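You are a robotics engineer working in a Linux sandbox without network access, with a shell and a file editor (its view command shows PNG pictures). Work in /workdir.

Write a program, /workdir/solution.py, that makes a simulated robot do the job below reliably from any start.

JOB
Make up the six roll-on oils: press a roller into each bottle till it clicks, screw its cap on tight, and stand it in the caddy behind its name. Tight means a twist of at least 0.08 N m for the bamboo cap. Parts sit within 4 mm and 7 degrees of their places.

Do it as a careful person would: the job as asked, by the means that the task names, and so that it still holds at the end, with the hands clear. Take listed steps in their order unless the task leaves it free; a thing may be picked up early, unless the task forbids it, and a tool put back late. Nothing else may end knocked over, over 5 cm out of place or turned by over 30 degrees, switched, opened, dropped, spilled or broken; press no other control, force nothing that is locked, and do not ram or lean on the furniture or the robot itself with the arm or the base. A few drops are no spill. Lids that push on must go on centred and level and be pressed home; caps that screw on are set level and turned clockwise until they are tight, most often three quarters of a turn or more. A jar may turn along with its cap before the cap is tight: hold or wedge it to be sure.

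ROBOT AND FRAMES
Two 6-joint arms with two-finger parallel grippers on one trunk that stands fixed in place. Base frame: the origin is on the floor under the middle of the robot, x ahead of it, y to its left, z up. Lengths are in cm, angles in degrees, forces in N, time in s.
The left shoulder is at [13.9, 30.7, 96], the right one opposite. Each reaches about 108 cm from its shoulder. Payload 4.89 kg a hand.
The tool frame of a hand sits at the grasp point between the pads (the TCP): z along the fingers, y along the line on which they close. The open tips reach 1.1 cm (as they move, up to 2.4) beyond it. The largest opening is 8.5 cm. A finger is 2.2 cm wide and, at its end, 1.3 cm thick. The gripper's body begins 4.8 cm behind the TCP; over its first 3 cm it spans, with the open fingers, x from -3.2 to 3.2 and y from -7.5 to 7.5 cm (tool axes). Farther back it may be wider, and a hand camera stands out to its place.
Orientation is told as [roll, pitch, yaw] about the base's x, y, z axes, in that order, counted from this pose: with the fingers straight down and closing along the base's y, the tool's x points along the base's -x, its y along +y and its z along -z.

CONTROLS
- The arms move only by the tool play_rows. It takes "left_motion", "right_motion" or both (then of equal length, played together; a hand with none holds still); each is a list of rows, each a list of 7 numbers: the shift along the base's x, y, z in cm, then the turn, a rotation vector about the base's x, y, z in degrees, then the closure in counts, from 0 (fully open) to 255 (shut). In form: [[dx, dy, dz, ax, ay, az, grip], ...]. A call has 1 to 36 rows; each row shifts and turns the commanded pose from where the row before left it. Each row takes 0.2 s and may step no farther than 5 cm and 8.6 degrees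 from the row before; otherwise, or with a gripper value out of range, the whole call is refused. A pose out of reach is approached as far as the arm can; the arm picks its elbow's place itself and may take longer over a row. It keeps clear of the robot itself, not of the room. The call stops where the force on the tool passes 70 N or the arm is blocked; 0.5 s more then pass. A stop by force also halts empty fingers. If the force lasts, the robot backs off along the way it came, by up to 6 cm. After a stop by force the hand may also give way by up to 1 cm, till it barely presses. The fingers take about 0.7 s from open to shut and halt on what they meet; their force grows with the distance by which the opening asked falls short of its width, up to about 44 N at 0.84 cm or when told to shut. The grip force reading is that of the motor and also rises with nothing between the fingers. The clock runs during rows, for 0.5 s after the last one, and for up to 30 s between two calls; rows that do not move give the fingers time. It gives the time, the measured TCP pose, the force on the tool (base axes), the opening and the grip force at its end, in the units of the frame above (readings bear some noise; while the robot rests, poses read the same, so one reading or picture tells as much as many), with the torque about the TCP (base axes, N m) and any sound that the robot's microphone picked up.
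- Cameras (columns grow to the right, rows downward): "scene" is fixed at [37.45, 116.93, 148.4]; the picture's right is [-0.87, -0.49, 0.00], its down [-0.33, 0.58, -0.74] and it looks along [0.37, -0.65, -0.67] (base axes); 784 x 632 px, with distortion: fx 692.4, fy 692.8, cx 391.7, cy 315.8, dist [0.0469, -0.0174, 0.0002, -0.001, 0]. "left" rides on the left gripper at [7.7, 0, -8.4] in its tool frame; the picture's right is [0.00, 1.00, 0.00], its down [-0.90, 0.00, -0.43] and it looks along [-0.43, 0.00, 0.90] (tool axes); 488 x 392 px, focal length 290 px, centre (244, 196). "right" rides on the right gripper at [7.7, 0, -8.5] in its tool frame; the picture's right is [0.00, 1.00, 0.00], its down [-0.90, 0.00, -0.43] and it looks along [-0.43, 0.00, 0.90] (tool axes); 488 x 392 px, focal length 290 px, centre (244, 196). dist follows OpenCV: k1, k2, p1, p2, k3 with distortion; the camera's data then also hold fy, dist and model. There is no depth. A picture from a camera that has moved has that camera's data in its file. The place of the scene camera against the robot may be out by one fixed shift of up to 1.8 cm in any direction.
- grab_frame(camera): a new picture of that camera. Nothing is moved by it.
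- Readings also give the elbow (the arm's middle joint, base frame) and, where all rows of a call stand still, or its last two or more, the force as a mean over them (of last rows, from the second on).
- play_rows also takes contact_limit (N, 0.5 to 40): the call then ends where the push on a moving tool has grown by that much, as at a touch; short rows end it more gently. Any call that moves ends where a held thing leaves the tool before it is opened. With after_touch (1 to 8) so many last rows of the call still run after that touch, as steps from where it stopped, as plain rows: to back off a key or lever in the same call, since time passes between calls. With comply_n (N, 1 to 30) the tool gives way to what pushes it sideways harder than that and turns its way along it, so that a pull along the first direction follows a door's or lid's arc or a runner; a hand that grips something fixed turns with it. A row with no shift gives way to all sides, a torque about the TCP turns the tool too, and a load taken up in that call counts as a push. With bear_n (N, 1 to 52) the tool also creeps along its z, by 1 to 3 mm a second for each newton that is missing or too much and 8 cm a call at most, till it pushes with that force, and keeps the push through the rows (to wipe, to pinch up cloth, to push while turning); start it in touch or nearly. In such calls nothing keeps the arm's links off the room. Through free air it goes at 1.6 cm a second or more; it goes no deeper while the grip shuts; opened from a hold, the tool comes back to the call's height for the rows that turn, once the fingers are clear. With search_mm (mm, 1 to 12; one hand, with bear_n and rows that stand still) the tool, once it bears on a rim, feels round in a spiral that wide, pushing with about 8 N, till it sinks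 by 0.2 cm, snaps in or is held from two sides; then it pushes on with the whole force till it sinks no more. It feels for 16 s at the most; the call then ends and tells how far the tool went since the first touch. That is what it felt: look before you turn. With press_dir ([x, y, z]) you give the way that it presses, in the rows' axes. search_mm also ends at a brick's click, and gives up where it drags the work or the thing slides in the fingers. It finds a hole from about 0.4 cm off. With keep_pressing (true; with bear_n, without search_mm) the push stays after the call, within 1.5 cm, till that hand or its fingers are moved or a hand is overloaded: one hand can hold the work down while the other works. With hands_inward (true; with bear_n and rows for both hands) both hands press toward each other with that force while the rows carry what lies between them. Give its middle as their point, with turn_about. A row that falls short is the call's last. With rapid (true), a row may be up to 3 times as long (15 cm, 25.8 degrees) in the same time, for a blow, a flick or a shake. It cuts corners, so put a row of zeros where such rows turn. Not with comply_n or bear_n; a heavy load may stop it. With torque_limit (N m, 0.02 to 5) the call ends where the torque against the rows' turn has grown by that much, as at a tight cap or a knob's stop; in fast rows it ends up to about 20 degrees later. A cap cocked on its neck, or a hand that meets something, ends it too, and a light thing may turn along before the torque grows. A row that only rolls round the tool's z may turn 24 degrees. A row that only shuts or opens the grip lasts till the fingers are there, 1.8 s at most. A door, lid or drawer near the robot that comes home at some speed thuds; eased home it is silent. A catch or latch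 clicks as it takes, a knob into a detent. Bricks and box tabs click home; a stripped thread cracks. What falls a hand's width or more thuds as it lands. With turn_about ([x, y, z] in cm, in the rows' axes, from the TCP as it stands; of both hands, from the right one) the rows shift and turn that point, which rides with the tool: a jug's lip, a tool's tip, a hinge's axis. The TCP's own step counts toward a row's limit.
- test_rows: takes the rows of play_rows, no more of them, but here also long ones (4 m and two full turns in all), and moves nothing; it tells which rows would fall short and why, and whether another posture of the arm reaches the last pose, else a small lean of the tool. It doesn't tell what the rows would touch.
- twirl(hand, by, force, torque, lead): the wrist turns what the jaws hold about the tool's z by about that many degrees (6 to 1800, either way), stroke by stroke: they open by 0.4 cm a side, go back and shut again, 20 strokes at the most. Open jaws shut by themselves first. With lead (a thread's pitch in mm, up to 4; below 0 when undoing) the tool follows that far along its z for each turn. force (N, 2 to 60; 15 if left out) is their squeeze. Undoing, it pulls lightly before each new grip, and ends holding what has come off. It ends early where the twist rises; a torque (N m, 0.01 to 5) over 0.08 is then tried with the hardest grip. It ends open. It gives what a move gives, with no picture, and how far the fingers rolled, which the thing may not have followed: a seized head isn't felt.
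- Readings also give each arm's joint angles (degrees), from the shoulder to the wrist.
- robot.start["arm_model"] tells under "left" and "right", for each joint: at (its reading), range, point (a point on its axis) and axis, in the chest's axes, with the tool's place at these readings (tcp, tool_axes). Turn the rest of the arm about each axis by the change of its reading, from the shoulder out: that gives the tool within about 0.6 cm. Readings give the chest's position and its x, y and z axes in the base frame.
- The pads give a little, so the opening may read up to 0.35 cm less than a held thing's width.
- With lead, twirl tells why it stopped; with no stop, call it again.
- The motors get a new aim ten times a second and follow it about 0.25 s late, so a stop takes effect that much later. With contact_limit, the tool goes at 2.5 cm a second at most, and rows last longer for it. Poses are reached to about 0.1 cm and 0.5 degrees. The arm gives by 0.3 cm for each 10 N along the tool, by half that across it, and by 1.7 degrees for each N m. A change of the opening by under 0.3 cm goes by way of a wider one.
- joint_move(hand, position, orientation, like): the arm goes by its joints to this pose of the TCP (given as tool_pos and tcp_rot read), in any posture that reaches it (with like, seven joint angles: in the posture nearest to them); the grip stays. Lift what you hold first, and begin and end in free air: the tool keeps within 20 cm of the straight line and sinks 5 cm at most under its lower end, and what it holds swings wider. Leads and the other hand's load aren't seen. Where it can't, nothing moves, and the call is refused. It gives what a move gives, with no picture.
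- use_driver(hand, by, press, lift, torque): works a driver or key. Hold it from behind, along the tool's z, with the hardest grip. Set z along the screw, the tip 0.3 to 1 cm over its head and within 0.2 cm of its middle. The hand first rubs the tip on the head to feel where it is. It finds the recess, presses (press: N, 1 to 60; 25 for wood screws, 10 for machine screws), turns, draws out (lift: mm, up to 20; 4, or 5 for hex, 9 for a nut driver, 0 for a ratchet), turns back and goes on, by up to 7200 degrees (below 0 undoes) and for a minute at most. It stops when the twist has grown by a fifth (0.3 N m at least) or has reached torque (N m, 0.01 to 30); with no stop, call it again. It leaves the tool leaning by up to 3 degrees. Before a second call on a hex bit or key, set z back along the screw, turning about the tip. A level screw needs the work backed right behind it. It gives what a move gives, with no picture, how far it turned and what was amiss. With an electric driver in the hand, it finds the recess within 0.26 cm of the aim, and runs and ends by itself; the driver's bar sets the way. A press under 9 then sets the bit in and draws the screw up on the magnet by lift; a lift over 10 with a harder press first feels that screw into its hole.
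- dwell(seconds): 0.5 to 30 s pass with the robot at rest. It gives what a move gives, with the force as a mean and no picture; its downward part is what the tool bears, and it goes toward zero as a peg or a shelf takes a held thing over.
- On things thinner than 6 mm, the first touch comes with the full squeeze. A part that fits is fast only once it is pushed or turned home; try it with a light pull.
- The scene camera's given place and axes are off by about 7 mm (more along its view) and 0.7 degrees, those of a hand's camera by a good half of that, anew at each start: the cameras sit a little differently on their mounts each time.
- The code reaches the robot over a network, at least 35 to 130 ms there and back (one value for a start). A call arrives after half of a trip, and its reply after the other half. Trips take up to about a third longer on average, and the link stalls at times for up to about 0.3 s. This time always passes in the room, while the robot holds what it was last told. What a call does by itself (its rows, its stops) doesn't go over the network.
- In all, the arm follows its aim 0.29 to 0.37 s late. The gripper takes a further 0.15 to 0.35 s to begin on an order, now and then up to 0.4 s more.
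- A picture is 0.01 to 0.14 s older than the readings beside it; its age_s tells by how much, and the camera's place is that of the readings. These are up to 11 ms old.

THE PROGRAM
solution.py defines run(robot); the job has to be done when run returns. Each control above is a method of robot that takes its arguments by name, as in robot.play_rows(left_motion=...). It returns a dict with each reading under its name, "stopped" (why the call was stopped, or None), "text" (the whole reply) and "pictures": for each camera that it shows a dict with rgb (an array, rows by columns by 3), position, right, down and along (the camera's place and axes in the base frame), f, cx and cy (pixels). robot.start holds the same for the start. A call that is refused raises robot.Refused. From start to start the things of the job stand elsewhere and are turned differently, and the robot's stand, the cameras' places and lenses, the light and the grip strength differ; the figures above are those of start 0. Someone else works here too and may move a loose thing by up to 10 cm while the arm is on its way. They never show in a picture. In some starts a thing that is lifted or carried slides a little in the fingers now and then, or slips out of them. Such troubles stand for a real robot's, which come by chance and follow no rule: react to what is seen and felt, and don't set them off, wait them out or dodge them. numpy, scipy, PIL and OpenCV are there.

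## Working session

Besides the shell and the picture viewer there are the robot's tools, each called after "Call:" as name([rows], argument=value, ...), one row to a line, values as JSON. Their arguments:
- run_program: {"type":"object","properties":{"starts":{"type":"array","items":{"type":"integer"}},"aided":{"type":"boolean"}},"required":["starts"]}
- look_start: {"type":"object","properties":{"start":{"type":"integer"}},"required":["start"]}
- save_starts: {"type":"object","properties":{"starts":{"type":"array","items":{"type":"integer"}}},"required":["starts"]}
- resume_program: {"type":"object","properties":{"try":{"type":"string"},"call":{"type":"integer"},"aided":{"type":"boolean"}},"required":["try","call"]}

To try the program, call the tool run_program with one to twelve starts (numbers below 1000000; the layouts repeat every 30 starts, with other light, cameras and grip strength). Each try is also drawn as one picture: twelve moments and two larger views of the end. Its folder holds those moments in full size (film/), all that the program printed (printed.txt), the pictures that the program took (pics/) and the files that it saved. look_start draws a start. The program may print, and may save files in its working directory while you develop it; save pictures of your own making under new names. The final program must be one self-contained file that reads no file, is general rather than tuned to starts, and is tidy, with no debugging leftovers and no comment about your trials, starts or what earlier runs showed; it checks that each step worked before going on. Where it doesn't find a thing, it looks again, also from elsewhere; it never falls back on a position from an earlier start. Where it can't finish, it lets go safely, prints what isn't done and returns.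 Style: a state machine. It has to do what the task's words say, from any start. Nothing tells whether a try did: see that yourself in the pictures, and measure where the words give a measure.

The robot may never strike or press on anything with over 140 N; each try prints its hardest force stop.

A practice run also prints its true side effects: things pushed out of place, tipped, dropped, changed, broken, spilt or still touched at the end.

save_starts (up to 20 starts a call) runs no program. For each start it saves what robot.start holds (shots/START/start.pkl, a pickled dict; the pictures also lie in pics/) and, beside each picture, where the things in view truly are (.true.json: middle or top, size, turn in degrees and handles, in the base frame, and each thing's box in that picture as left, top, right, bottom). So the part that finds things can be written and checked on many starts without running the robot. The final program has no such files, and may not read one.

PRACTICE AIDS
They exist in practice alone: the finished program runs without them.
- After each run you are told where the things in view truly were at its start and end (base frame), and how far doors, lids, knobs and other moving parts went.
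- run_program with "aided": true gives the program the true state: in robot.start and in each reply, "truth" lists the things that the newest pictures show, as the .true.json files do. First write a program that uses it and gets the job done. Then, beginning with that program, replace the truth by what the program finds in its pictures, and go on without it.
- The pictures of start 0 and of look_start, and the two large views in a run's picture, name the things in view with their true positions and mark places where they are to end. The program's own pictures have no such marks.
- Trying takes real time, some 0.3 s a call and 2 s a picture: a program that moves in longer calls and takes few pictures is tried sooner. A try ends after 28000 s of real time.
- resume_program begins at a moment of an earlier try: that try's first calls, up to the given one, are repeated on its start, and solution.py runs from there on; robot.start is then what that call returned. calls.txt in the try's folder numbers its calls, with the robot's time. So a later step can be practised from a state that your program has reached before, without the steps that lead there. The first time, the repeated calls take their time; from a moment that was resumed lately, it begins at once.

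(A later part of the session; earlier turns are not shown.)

```bash
cd /workdir && ls && wc -l src/*.py && cat build.sh
```

```text
__pycache__
all.py
an1.py
an2.py
an3.py
an4.py
build.sh
cal.py
cal2.py
dry.py
e1.py
e2.py
e3.py
e4.py
e5.py
e6.py
e7.py
e8.py
f1.py
f2.py
geo.py
kin.py
load.py
mont.py
o0.txt
o1.txt
pics
recs.py
rel.py
runs
sh.sh
shots
solution.py
src
src_ctx2
src_ctx3
start0
t1.py
t2.py
t3.py
t4.py
t5.py
t6.py
t7.py
tr.py
v
xlib.py
  227 src/a_base.py
  426 src/b_vision.py
  188 src/c_plan.py
  184 src/d_hands.py
  388 src/e_job.py
   59 src/z_dev.py
 1472 total
#!/bin/bash
# build.sh dev [extra.py] | final
cd /workdir
if [ "$1" = final ]; then cat src/[a-y]_*.py | grep -v '^ *NOTE(' > solution.py; else cat src/[a-y]_*.py src/z_dev.py $2 > solution.py; fi
python -m py_compile solution.py && wc -l solution.py
```

```bash
cd /workdir && cat src/a_base.py src/e_job.py
```

```text
"""Make up six roll-on oils.

The left hand looks, fetches and screws. The right hand lies level at the table's edge and serves as a
vise for the bottle in work. Lengths are in cm, angles in degrees, forces in N, all in the base frame.
"""
from dataclasses import dataclass, replace
from enum import Enum, IntEnum
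from itertools import combinations, count, product

import cv2
import numpy as np
from scipy import ndimage
from scipy.optimize import least_squares
from scipy.spatial import KDTree
from scipy.spatial.transform import Rotation

X, Y, Z = np.eye(3)
DOWN = np.diag([-1.0, 1.0, -1.0])

# The oils in the order of their names along the caddy.
OILS = ("red", "orange", "yellow", "green", "blue", "purple")

# The outline of each part as convex pieces of (height, radius) rings. An "oil" is a bottle with a cap on.
SHAPES = {
    "roller": ([(0.05, 0.55), (0.8, 0.55)], [(0.8, 0.75), (1.7, 0.75), (2.0, 0.32)]),
    "cap": ([(0, 1.3), (3.1, 1.3)],),
    "bottle": ([(0, 1.3), (5.55, 1.3), (6.35, 0.75)], [(6.35, 0.75), (7.25, 0.75)]),
    "oil": ([(0, 1.3), (6.3, 1.3)], [(6.3, 1.3), (9.4, 1.3)]),
}
LENGTH = {"roller": 2.25, "cap": 3.1, "bottle": 7.4, "oil": 9.4}
RADIUS = {"roller": 0.75, "cap": 1.3, "bottle": 1.3, "oil": 1.3}

# Heights above a bottle's foot: of a roller that has clicked in, and of a cap that sits loose on the neck.
ROLLER_SEAT, CAP_SEAT = 6.6, 6.9

CADDY_SIZE = (35.0, 8.0, 3.2)
CADDY_PITCH = 5.6
HOLE_ROW, HOLE_DEPTH = 1.2, 2.2
NAME_ROW, NAME_SIZE = -2.2, (4.8, 2.0)
BOARD_HEIGHT, BOARD_HOLE_FLOOR = 1.8, 1.0

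# Where the camera is aimed to look for things: x from, x to, y from, y to, and the height to begin with.
WORK_AREA = (56.0, 108.0, 2.0, 122.0)
USUAL_TABLE_HEIGHT = 75.0


# ---------------------------------------------------------------------------------------- geometry

def turn(axis, degrees):
    return cv2.Rodrigues(axis * np.radians(degrees))[0]


def heading(degrees):
    return np.array([np.cos(np.radians(degrees)), np.sin(np.radians(degrees)), 0.0])


def bearing(vector):
    return np.degrees(np.arctan2(vector[1], vector[0]))


def unit(vector):
    return vector / np.linalg.norm(vector)


def wrap(degrees):
    return (degrees + 180) % 360 - 180


def apart(a, b):
    """Distance as seen from above."""
    return np.linalg.norm((np.asarray(a) - b)[..., :2], axis=-1)


def lattice(*axes):
    return np.stack(np.meshgrid(*axes, indexing="ij"), -1).reshape(-1, len(axes))


def climb(score, start, steps, levels):
    """Pattern search for the highest score; the steps are halved at each level."""
    best, steps = np.array(start, float), np.array(steps, float)
    top = score(best)
    for _ in range(levels):
        for _ in range(8):
            before = top
            for step in np.diag(steps)[steps > 0]:
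                for trial in (best + step, best - step):
                    value = score(trial)
                    if value > top:
                        best, top = trial, value
                        break
            if top == before:
                break
        steps /= 2
    return best, top


def box_points(box, spacing=np.inf):
    """Points through a box that is given by its low and high corners; without a spacing, its corners."""
    return lattice(*[np.linspace(low, high, int((high - low) / spacing) + 2) for low, high in zip(*box)])


@dataclass(eq=False)
class Pose:
    """The place and axes of a tool."""
    position: np.ndarray
    axes: np.ndarray

    @property
    def angles(self):
        return Rotation.from_matrix(self.axes @ DOWN).as_euler("xyz", degrees=True)

    def shifted(self, shift):
        return Pose(self.position + shift, self.axes)

    def change_to(self, other):
        """The shift and the turn that lead to another pose."""
        twist = Rotation.from_matrix(other.axes @ self.axes.T).as_rotvec(degrees=True)
        return np.r_[other.position - self.position, twist]

    def to_base(self, points):
        return self.position + points @ self.axes.T

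    def to_tool(self, points):
        return (points - self.position) @ self.axes


@dataclass(eq=False)
class Part:
    """A round part; its axis points from its foot to its top."""
    kind: str
    middle: np.ndarray
    axis: np.ndarray
    colour: str = ""
    floor: float = -np.inf  # the height of the surface that it stands on or in

    @property
    def tilt(self):
        return np.degrees(np.arccos(np.clip(self.axis[2], -1, 1)))

    @property
    def upright(self):
        return self.tilt < 1

    def at(self, height):
        return self.middle + np.multiply.outer(height - LENGTH[self.kind] / 2, self.axis)

    def rings(self, profile, count=20):
        across = unit(np.cross(self.axis, Z if abs(self.axis[2]) < 0.9 else X))
        angles = np.linspace(0, 2 * np.pi, count, endpoint=False)
        circle = np.outer(np.cos(angles), across) + np.outer(np.sin(angles), np.cross(self.axis, across))
        heights, radii = np.array(profile, float).T
        return (self.at(heights)[:, None] + radii[:, None, None] * circle).reshape(-1, 3)

    def pieces(self):
        return [np.maximum(self.rings(profile), [-np.inf, -np.inf, self.floor]) for profile in SHAPES[self.kind]]

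    def surface(self):
        heights, radii = np.concatenate(SHAPES[self.kind]).T
        levels = np.linspace(0, heights[-1], int(heights[-1] / 0.7) + 2)
        return self.rings(np.c_[levels, np.interp(levels, heights, radii)], 12)

    def distance(self, point):
        """From a point to the part's axis."""
        height = (point - self.at(0)) @ self.axis
        return np.linalg.norm(point - self.at(np.clip(height, 0, LENGTH[self.kind])))

    def overlaps(self, other):
        return min(self.distance(other.middle) / RADIUS[self.kind], other.distance(self.middle) / RADIUS[other.kind]) < 1


def standing(kind, foot, colour=""):
    return Part(kind, foot + Z * LENGTH[kind] / 2, Z, colour, foot[2])


@dataclass
class Block:
    """A box on the table, given by the middle of its top."""
    top: np.ndarray
    yaw: float
    size: tuple

    def place(self, along, across):
        u, v = heading(self.yaw), heading(self.yaw + 90)
        return self.top + np.multiply.outer(along, u) + np.multiply.outer(across, v)

    def distance(self, points):
        """How far points lie outside the box as seen from above; below zero within it."""
        return (np.abs((points - self.top) @ turn(Z, self.yaw)) - np.array(self.size) / 2)[..., :2].max(-1)

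    def covers(self, points, margin=0.0):
        return self.distance(points) < margin

    def surface(self):
        spans = [np.linspace(-side / 2, side / 2, int(side / 0.7) + 2) for side in self.size[:2]]
        top = self.place(*lattice(*spans).T)
        rim = top[~self.covers(top, -0.1)]
        return np.vstack([top] + [rim - Z * drop for drop in np.arange(0.7, self.size[2], 0.7)])


def slot(colour):
    """How far from the caddy's middle the name and the hole of an oil are."""
    return (OILS.index(colour) - 2.5) * CADDY_PITCH


# ----------------------------------------------------------------------------------------- gripper

def tip_reach(opening):
    """How far the fingertips stand beyond the TCP; they swing on links."""
    return np.sqrt(5.75 ** 2 - (opening / 2 - 0.57) ** 2) - 3.3


def finger_boxes(opening):
    """Boxes (low corner, high corner) in the tool frame that hold the fingers; the two pads come first."""
    tip, half = tip_reach(opening), opening / 2
    finger = [((-1.15, half, tip - 3.2), (1.15, half + 1.6, tip)),
              ((-1.5, half - 0.2, tip - 5.1), (1.5, min(half + 3.3, 7.5), tip - 3.2)),
              ((-2.0, 0.0, -7.8), (2.0, min(half + 5.3, 7.5), tip - 5.1))]
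    return [np.sort(np.array(box) * [1, side, 1], 0) for box in finger for side in (1, -1)]


def hand_boxes(opening):
    """The fingers, the palm, the barrel behind it, the camera and the plug across from that."""
    return np.array(finger_boxes(opening) + [
        ((-3.3, -4.5, -7.8), (3.3, 4.5, -4.8)), ((-4.4, -4.4, -24.0), (4.4, 4.4, -7.8)),
        ((3.0, -2.6, -13.0), (11.0, 2.6, -6.8)), ((-7.5, -2.5, -14.0), (-4.0, 2.5, -9.0))])


# --------------------------------------------------------------------------------------------- job

State = Enum("State", "PREPARE SURVEY GAUGE CHOOSE INSPECT TIDY CLAMP PRESS_ROLLER SEAT_CAP SCREW_CAP "
                      "STOW RECOVER FINISH END")
Stage = IntEnum("Stage", "BARE ROLLER_IN CAP_ON TIGHT")

# Where the camera is aimed in a survey, and the yaw of the hand. The turned views serve its calibration.
SURVEY = ([(72, y, 0) for y in range(8, 99, 18)] + [(90, y, 0) for y in range(100, 11, -22)]
          + [(90, 42, -90), (90, 60, 90), (88, 52, 150)])
MAX_SEARCHES, MAX_MISHAPS, MAX_STEPS = 3, 30, 400

# A cap needs 0.08 N m. It has to bear well more than that, under a squeeze that slips before the thread strips.
SURE_TORQUE, CAP_SQUEEZE, LEAST_GRIP = 0.13, 2.0, 19.0
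CAP_OPENING, CAP_PITCH, STROKE, LEAST_TURN = 3.6, 0.3, 295.0, 400.0


class Job:
    """The states of the job. Each does one step, checks it and gives the next state."""

    def __init__(self, robot):
        self.hand, self.vise, self.scene = Hand(robot, "left"), Vise(robot), Scene()
        self.mount = np.zeros(6)
        self.stages = dict.fromkeys(OILS, Stage.BARE)
        self.spot = None  # where the next bottle is to stand in the vise
        self.target = self.purpose = None  # the part to fetch next, and the state that it is wanted for
        self.searches = self.mishaps = 0
        self.checked = False  # whether a survey has seen the caddy since the last oil went in

    # Looking and moving

    def room(self, level=None, without=None):
        """The room as the left hand finds it now."""
        things = [thing for thing in self.scene.things() if thing is not without]
        points = np.vstack([self.scene.obstacles(things), self.vise.surface()])
        return Room(self.scene.table if level is None else level, points)

    def travel(self, goal):
        least_x = self.scene.edge + EDGE_MARGIN if self.hand.load else -np.inf
        self.hand.follow(self.room().route(self.hand.pose, goal, self.hand.boxes(), least_x))

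    def look(self, target, yaw, distance):
        self.travel(self.room().viewpoint(target, yaw, distance, self.hand.boxes()))
        if not self.hand.load:
            self.hand.set_jaws(WIDE_OPEN)
        return self.hand.photograph()

    def views(self, shots):
        return [View(*shot, self.mount, self.scene.table) for shot in shots]

    def detect(self, views, area):
        """Bring the list of parts up to date, and note which bottles have a cap on."""
        scene = self.scene
        scene.parts = [part for part in scene.parts if not is_absent(part, views)]
        scene.detect(views, area, any(self.stages[colour] > Stage.BARE for colour in self.loose_colours()))
        for part in scene.parts:
            if part.kind == "bottle":
                self.stages[part.colour] = min(self.stages[part.colour], Stage.ROLLER_IN)
            elif part.kind == "oil" and self.stages[part.colour] == Stage.ROLLER_IN:
                self.stages[part.colour] = Stage.CAP_ON

    def grasp_for(self, part):
        return self.room(part.floor, part).grasp(part)

    def close_on(self, part, grasp):
        if grasp is None:
            raise Mishap(f"there is no room to take a {part.kind}")
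        self.travel(grasp.pose)
        self.hand.set_jaws(grasp.opening)
        self.hand.approach(grasp.pose)
        self.hand.squeeze(part.kind)

    def pick_target(self):
        self.close_on(self.target, self.grasp_for(self.target))
        self.scene.parts.remove(self.target)
        self.hand.take_up(self.target)

    def bring(self, spots, tilt=0, yaws=YAWS):
        """Carry the load to above the best of these spots. Gives the pose in which it would rest there."""
        goal = self.room(without=self.scene.work).placing(self.hand.load, spots, tilt, yaws)
        if goal is None:
            raise Mishap(f"there is no room to set a {self.hand.load.kind} down")
        self.travel(goal)
        return goal

    def set_down(self, goal):
        """Lower the load onto the table and let go. Gives the part as it is left."""
        if self.hand.feel_down(goal, 1.2) > 1.0:
            raise Mishap(f"something is under the {self.hand.load.kind}")
        part = self.hand.let_go()
        if part.tilt < 10:
            return standing(part.kind, np.r_[part.at(0)[:2], self.scene.table], part.colour)
        return replace(part, floor=self.scene.table)

    def open_spots(self):
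        """A few places near the left hand, well within the table and its reach, with the most space around them."""
        spots = self.scene.plane(0)[::12, ::12][self.scene.inland[::12, ::12] > EDGE_MARGIN]
        spots = spots[apart(spots, ARM_BASE) < 82]
        space = KDTree(self.room().points[:, :2]).query(spots[:, :2])[0]
        return spots[np.argsort(apart(spots, self.hand.pose.position) / 25 - np.minimum(space, 9))[:6]]

    def put_aside(self):
        """Set the load down in the open, upright if the grip allows it."""
        goal = self.bring(self.open_spots(), resting_tilts(self.hand.load.axis)[0])
        self.scene.parts.append(self.set_down(goal))

    # Deciding

    def loose_colours(self):
        return [colour for colour in OILS if colour not in self.scene.stowed]

    def loose(self, *kinds):
        """The loose parts of these kinds; the nearest to the caddy first, since it fills up around them."""
        parts = [part for part in self.scene.parts if part.kind in kinds]
        return sorted(parts, key=lambda part: self.scene.caddy.distance(part.middle))

    def parts_are_missing(self):
        stages = [self.stages[colour] for colour in self.loose_colours()]
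        return (len(self.loose("bottle", "oil")) < len(stages) - bool(self.scene.work)
                or len(self.loose("roller")) < sum(stage < Stage.ROLLER_IN for stage in stages)
                or len(self.loose("cap")) < sum(stage < Stage.CAP_ON for stage in stages))

    def can_finish(self, bottle):
        stage = self.stages[bottle.colour]
        return (stage >= Stage.ROLLER_IN or self.loose("roller")) and (stage >= Stage.CAP_ON or self.loose("cap"))

    def gets_walled_in(self, part):
        """Whether a full caddy would bar the way to a part."""
        if self.scene.caddy.distance(part.middle) > 12:
            return False
        full = self.scene.obstacles([self.scene.in_hole(colour) for colour in OILS])
        return Room(part.floor, full).grasp(part) is None

    def find_spot(self, bottle):
        """Choose the freest place along the table's edge for the vise. Gives the parts that are in its way."""
        scene, boxes = self.scene, hand_boxes(self.vise.OPENING)
        rooms = {part: Room(scene.table, part.surface()) for part in scene.parts if part is not bottle}

        def gaps(spot):
            return {part: min(room.gap(self.vise.grip_pose(spot), boxes, 6.0), part.distance(spot) - 3.5)
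                    for part, room in rooms.items()}

        columns = [scene.cell(np.array([0, y]))[1] for y in self.vise.SPAN]
        spots = [scene.plane(0)[np.argmax(scene.inland[:, column] > self.vise.INSET), column] for column in columns]
        spots = [spot for spot in spots if scene.inland[scene.cell(spot)] > self.vise.INSET]
        self.spot = max(spots, key=lambda spot: min(gaps(spot).values(), default=0)
                        - abs(spot[1] - self.vise.SPAN.mean()) / 10)
        return [part for part, gap in gaps(self.spot).items() if gap < 0.8]

    def fetch(self, parts, purpose):
        """Go on with the first of these parts that the hand can get at."""
        self.target, self.purpose = next(filter(self.grasp_for, parts), None), purpose
        return self.target and State.INSPECT

    # States

    def prepare(self):
        self.vise.unfold()
        return State.SURVEY

    def survey(self):
        """Look over the whole table; each further search does so from other places."""
        scene, (shift, twist) = self.scene, ((0, 0), (9, 50), (-5, -50))[self.searches % 3]
        shots = [self.look(np.array([x, y + shift, scene.table]), yaw or twist, 32) for x, y, yaw in SURVEY]
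        if scene.caddy is None:
            self.mount, features = calibrate([picture for picture, _ in shots])
            scene.find_table(features)
            scene.find_card(features)
        views = self.views(shots)
        self.searches += 1
        if not scene.find_fixtures(views):
            return State.SURVEY if self.searches < MAX_SEARCHES else State.FINISH
        scene.stowed = [colour for colour in scene.stowed if shows_cap(scene.in_hole(colour), views)]
        self.checked = True
        self.detect(views, True)
        return State.CHOOSE if scene.gauged else State.GAUGE

    def gauge(self):
        """Touch the table. What the pictures had its height wrong by is how far the camera sits out along the tool."""
        spot = self.open_spots()[0]
        goal = Pose(spot + Z * tip_reach(0), attitude(arm_bearing(spot), 0))
        self.travel(goal)
        self.hand.set_jaws(0)
        rise = self.hand.feel_down(goal, 1.5)
        self.scene.shift_up(rise)
        self.mount[:3] -= rise * np.array([0.0, CAMERA_AXIS[0], CAMERA_AXIS[2]])
        self.scene.gauged = rise > -0.8
        return State.CHOOSE if self.scene.gauged else State.GAUGE

    def choose(self):
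        if not self.loose_colours():
            return State.FINISH if self.checked else State.SURVEY
        if self.parts_are_missing() and self.searches < MAX_SEARCHES:
            return State.SURVEY
        state = self.choose_for_work() if self.scene.work else self.choose_bottle()
        if state is None:
            raise Mishap("the hand can't get at the next part")
        return state

    def choose_for_work(self):
        stage = self.stages[self.scene.work.colour]
        if stage == Stage.BARE:
            return self.fetch(self.loose("roller"), State.PRESS_ROLLER)
        if stage == Stage.ROLLER_IN:
            return self.fetch(self.loose("cap"), State.SEAT_CAP)
        return State.SCREW_CAP if stage == Stage.CAP_ON else State.STOW

    def choose_bottle(self):
        """With the vise empty: first put the table in order, then go on with the most advanced bottle."""
        bottles = sorted(filter(self.can_finish, self.loose("bottle", "oil")),
                         key=lambda bottle: -self.stages[bottle.colour])
        if not bottles:
            return State.FINISH
        parts = self.scene.parts
        state = (self.fetch([part for part in parts if not part.upright], State.CHOOSE)
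                 or self.fetch(filter(self.gets_walled_in, parts), State.TIDY))
        if state or not self.fetch(bottles, State.CLAMP):
            return state
        in_the_way = self.find_spot(self.target)
        return self.fetch(in_the_way, State.TIDY) if in_the_way else State.INSPECT

    def inspect(self):
        """Look at the target closely from three sides, and at what is around it."""
        part, scene = self.target, self.scene
        straight = arm_bearing(part.middle)
        way = 1 if arm_posture(self.hand.pose)[1] < 0 else -1
        views = self.views([self.look(part.middle, straight + way * yaw, 22) for yaw in (-110, 0, 110)])
        scene.parts.remove(part)
        self.detect(views, apart(scene.grid, part.middle) < 12)
        self.target = next((found for found in scene.parts
                            if found.kind == part.kind and part.distance(found.middle) < 1.5), None)
        if self.target is None:
            self.searches = 0
            return State.CHOOSE
        return self.purpose if self.target.upright else State.TIDY

    def tidy(self):
        """Move a part that has fallen or is badly placed into the open."""
        self.pick_target()
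        self.put_aside()
        return State.CHOOSE

    def clamp(self):
        """Stand a bottle in the vise. The two hands close across each other, which tells its place both ways."""
        self.vise.stand_by(self.spot)
        self.pick_target()
        self.scene.work = self.set_down(self.bring([self.spot], yaws=self.vise.CROSS_YAWS))
        self.travel(self.hand.pose.shifted(Z * 12))
        self.scene.work = self.vise.clamp(self.scene.work)
        return State.CHOOSE

    def press_roller(self):
        hand, bottle = self.hand, self.scene.work
        self.pick_target()
        goal = self.bring([bottle.at(ROLLER_SEAT)])
        hand.clicked = False
        hand.feel_down(goal, 1.5, force=8)
        if not hand.clicked:
            hand.feel_round(5, 10)
        if not hand.clicked:
            raise Mishap("the roller didn't click in")
        self.stages[bottle.colour] = Stage.ROLLER_IN
        self.scene.work = standing("oil", bottle.at(0), bottle.colour)
        hand.let_go()
        return State.CHOOSE

    def seat_cap(self):
        """Set a cap over the roller and onto the neck."""
        hand, bottle = self.hand, self.scene.work
        self.pick_target()
        goal = self.bring([bottle.at(CAP_SEAT)])
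        if not hand.insert([goal] * 2, 2.6, 0.7, 6):
            raise Mishap("the cap doesn't go onto the neck")
        self.stages[bottle.colour] = Stage.CAP_ON
        hand.let_go()
        return State.CHOOSE

    def screw_cap(self):
        """Turn the cap stroke by stroke, centred on the bottle, till it has gone down its thread and is tight."""
        hand, cap = self.hand, cap_on(self.scene.work, CAP_SEAT)
        first_yaw = arm_bearing(cap.middle) + STROKE / 2
        start = grasp_pose(cap, first_yaw, 0)
        self.travel(start)
        hand.set_jaws(CAP_OPENING)
        hand.approach(start)
        turned = twist = 0.0
        for _ in range(6):
            hand.settle(start.shifted(-Z * min(turned / 360 * CAP_PITCH, 0.6)))
            hand.squeeze("cap", CAP_SQUEEZE)
            if hand.read("gripper_force") < LEAST_GRIP:
                hand.squeeze("cap")
            if hand.spin(-STROKE, bear_n=4, torque_limit=SURE_TORQUE):
                hand.play([np.r_[0, 0, 0, 0, 0, -2.5]] * 10 + [STILL] * 3)
                twist = hand.read("wrist_torque")[2]
            stroke = first_yaw - unwound_angles(hand.pose)[2]
            turned, sunk = turned + stroke, start.position[2] - hand.pose.position[2]
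            hand.set_jaws(CAP_OPENING)
            if twist > SURE_TORQUE:
                break
            hand.spin(stroke)
        NOTE("screw", turned, twist, sunk)
        if twist < SURE_TORQUE or turned < LEAST_TURN or sunk < 0.3:
            self.take_cap_off()
            raise Mishap("the cap didn't take its thread")
        self.stages[self.scene.work.colour] = Stage.TIGHT
        return State.CHOOSE

    def take_cap_off(self):
        hand = self.hand
        for _ in range(3):
            hand.set_jaws(CAP_OPENING)
            hand.spin(arm_bearing(self.scene.work.middle) - STROKE / 2 - unwound_angles(hand.pose)[2])
            hand.squeeze("cap")
            hand.spin(STROKE, bear_n=2)
        hand.take_up(cap_on(self.scene.work, CAP_SEAT))
        self.stages[self.scene.work.colour] = Stage.ROLLER_IN

    def stow(self):
        """Take the oil by its cap, at the lean that its hole asks for, and stand it in the caddy."""
        hand, scene, oil = self.hand, self.scene, self.scene.work
        seat = LENGTH["oil"] - LENGTH["cap"]
        at_hole = self.grasp_for(cap_on(scene.in_hole(oil.colour), seat))
        if at_hole is None:
            raise Mishap("there is no room at the caddy")
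        self.vise.release()
        grasps = self.room(without=oil).grasps(cap_on(oil, seat), self.vise.CROSS_YAWS, [at_hole.lean])
        self.close_on(oil, best_of(grasps))
        self.scene.work = None
        hand.take_up(oil)
        name = scene.caddy.place(slot(oil.colour) * 0.6, NAME_ROW)
        shots = [self.look(name, arm_bearing(name), 24)]
        yaw = self.bring([scene.in_hole(oil.colour).at(0)]).angles[2]
        caddy, fit = fit_caddy(scene.caddy, self.views(shots + [hand.photograph()]), 0)
        NOTE("caddy", caddy, fit, scene.caddy)
        if fit < FAIR_FIT["caddy"] or apart(caddy.top, scene.caddy.top) > 1:
            raise Mishap("the caddy isn't where it was")
        scene.caddy = caddy
        goal = resting_pose(hand.load, scene.in_hole(oil.colour).at(0), yaw, 0)
        goals = [goal] + [goal.shifted(0.45 * heading(yaw + way)) for way in (0, 180, 60, 240, 120, 300)]
        if not hand.insert(goals, HOLE_DEPTH + 1.0, HOLE_DEPTH / 2, 2):
            raise Mishap("the oil doesn't go into its hole")
        hand.let_go()
        scene.stowed.append(oil.colour)
        self.checked = False
        return State.CHOOSE

    def clear_hands(self):
        """Put down what the left hand carries, raise it and take the vise away."""
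        if self.hand.load:
            self.put_aside()
        self.hand.set_jaws(max(self.hand.opening, min(self.hand.opening + 1.0, 4.0)))
        self.travel(self.hand.pose.shifted(Z * max(0.0, self.scene.table + 18 - self.hand.pose.position[2])))
        self.vise.release()
        self.scene.work = None

    def recover(self):
        """Get both hands free and begin again from what a new survey shows."""
        self.mishaps += 1
        if self.mishaps > MAX_MISHAPS:
            return State.FINISH
        self.clear_hands()
        self.scene.parts, self.searches = [], 0
        return State.SURVEY

    def finish(self):
        try:
            self.clear_hands()
            self.travel(Pose(np.array([self.scene.edge, 55.0, self.scene.table + 30]), DOWN))
        except (Mishap, self.hand.robot.Refused) as trouble:
            print(f"The hands aren't clear: {trouble}.")
        left_to_do = ("roller, cap and caddy", "cap and caddy", "tightening and caddy", "caddy")
        for colour in self.loose_colours():
            print(f"Not done for the {colour} oil: {left_to_do[self.stages[colour] - 1]}.")
        print(f"{len(self.scene.stowed)} of {len(OILS)} oils are made up and stand in the caddy.")
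        return State.END


def run(robot):
    job, state = Job(robot), State.PREPARE
    for step in count():
        if state is State.END:
            return
        if step >= MAX_STEPS:
            state = State.FINISH
        try:
            state = getattr(job, state.name.lower())()
        except (Mishap, robot.Refused) as trouble:
            print(f"{state.name}: {trouble}.")
            state = State.RECOVER
```

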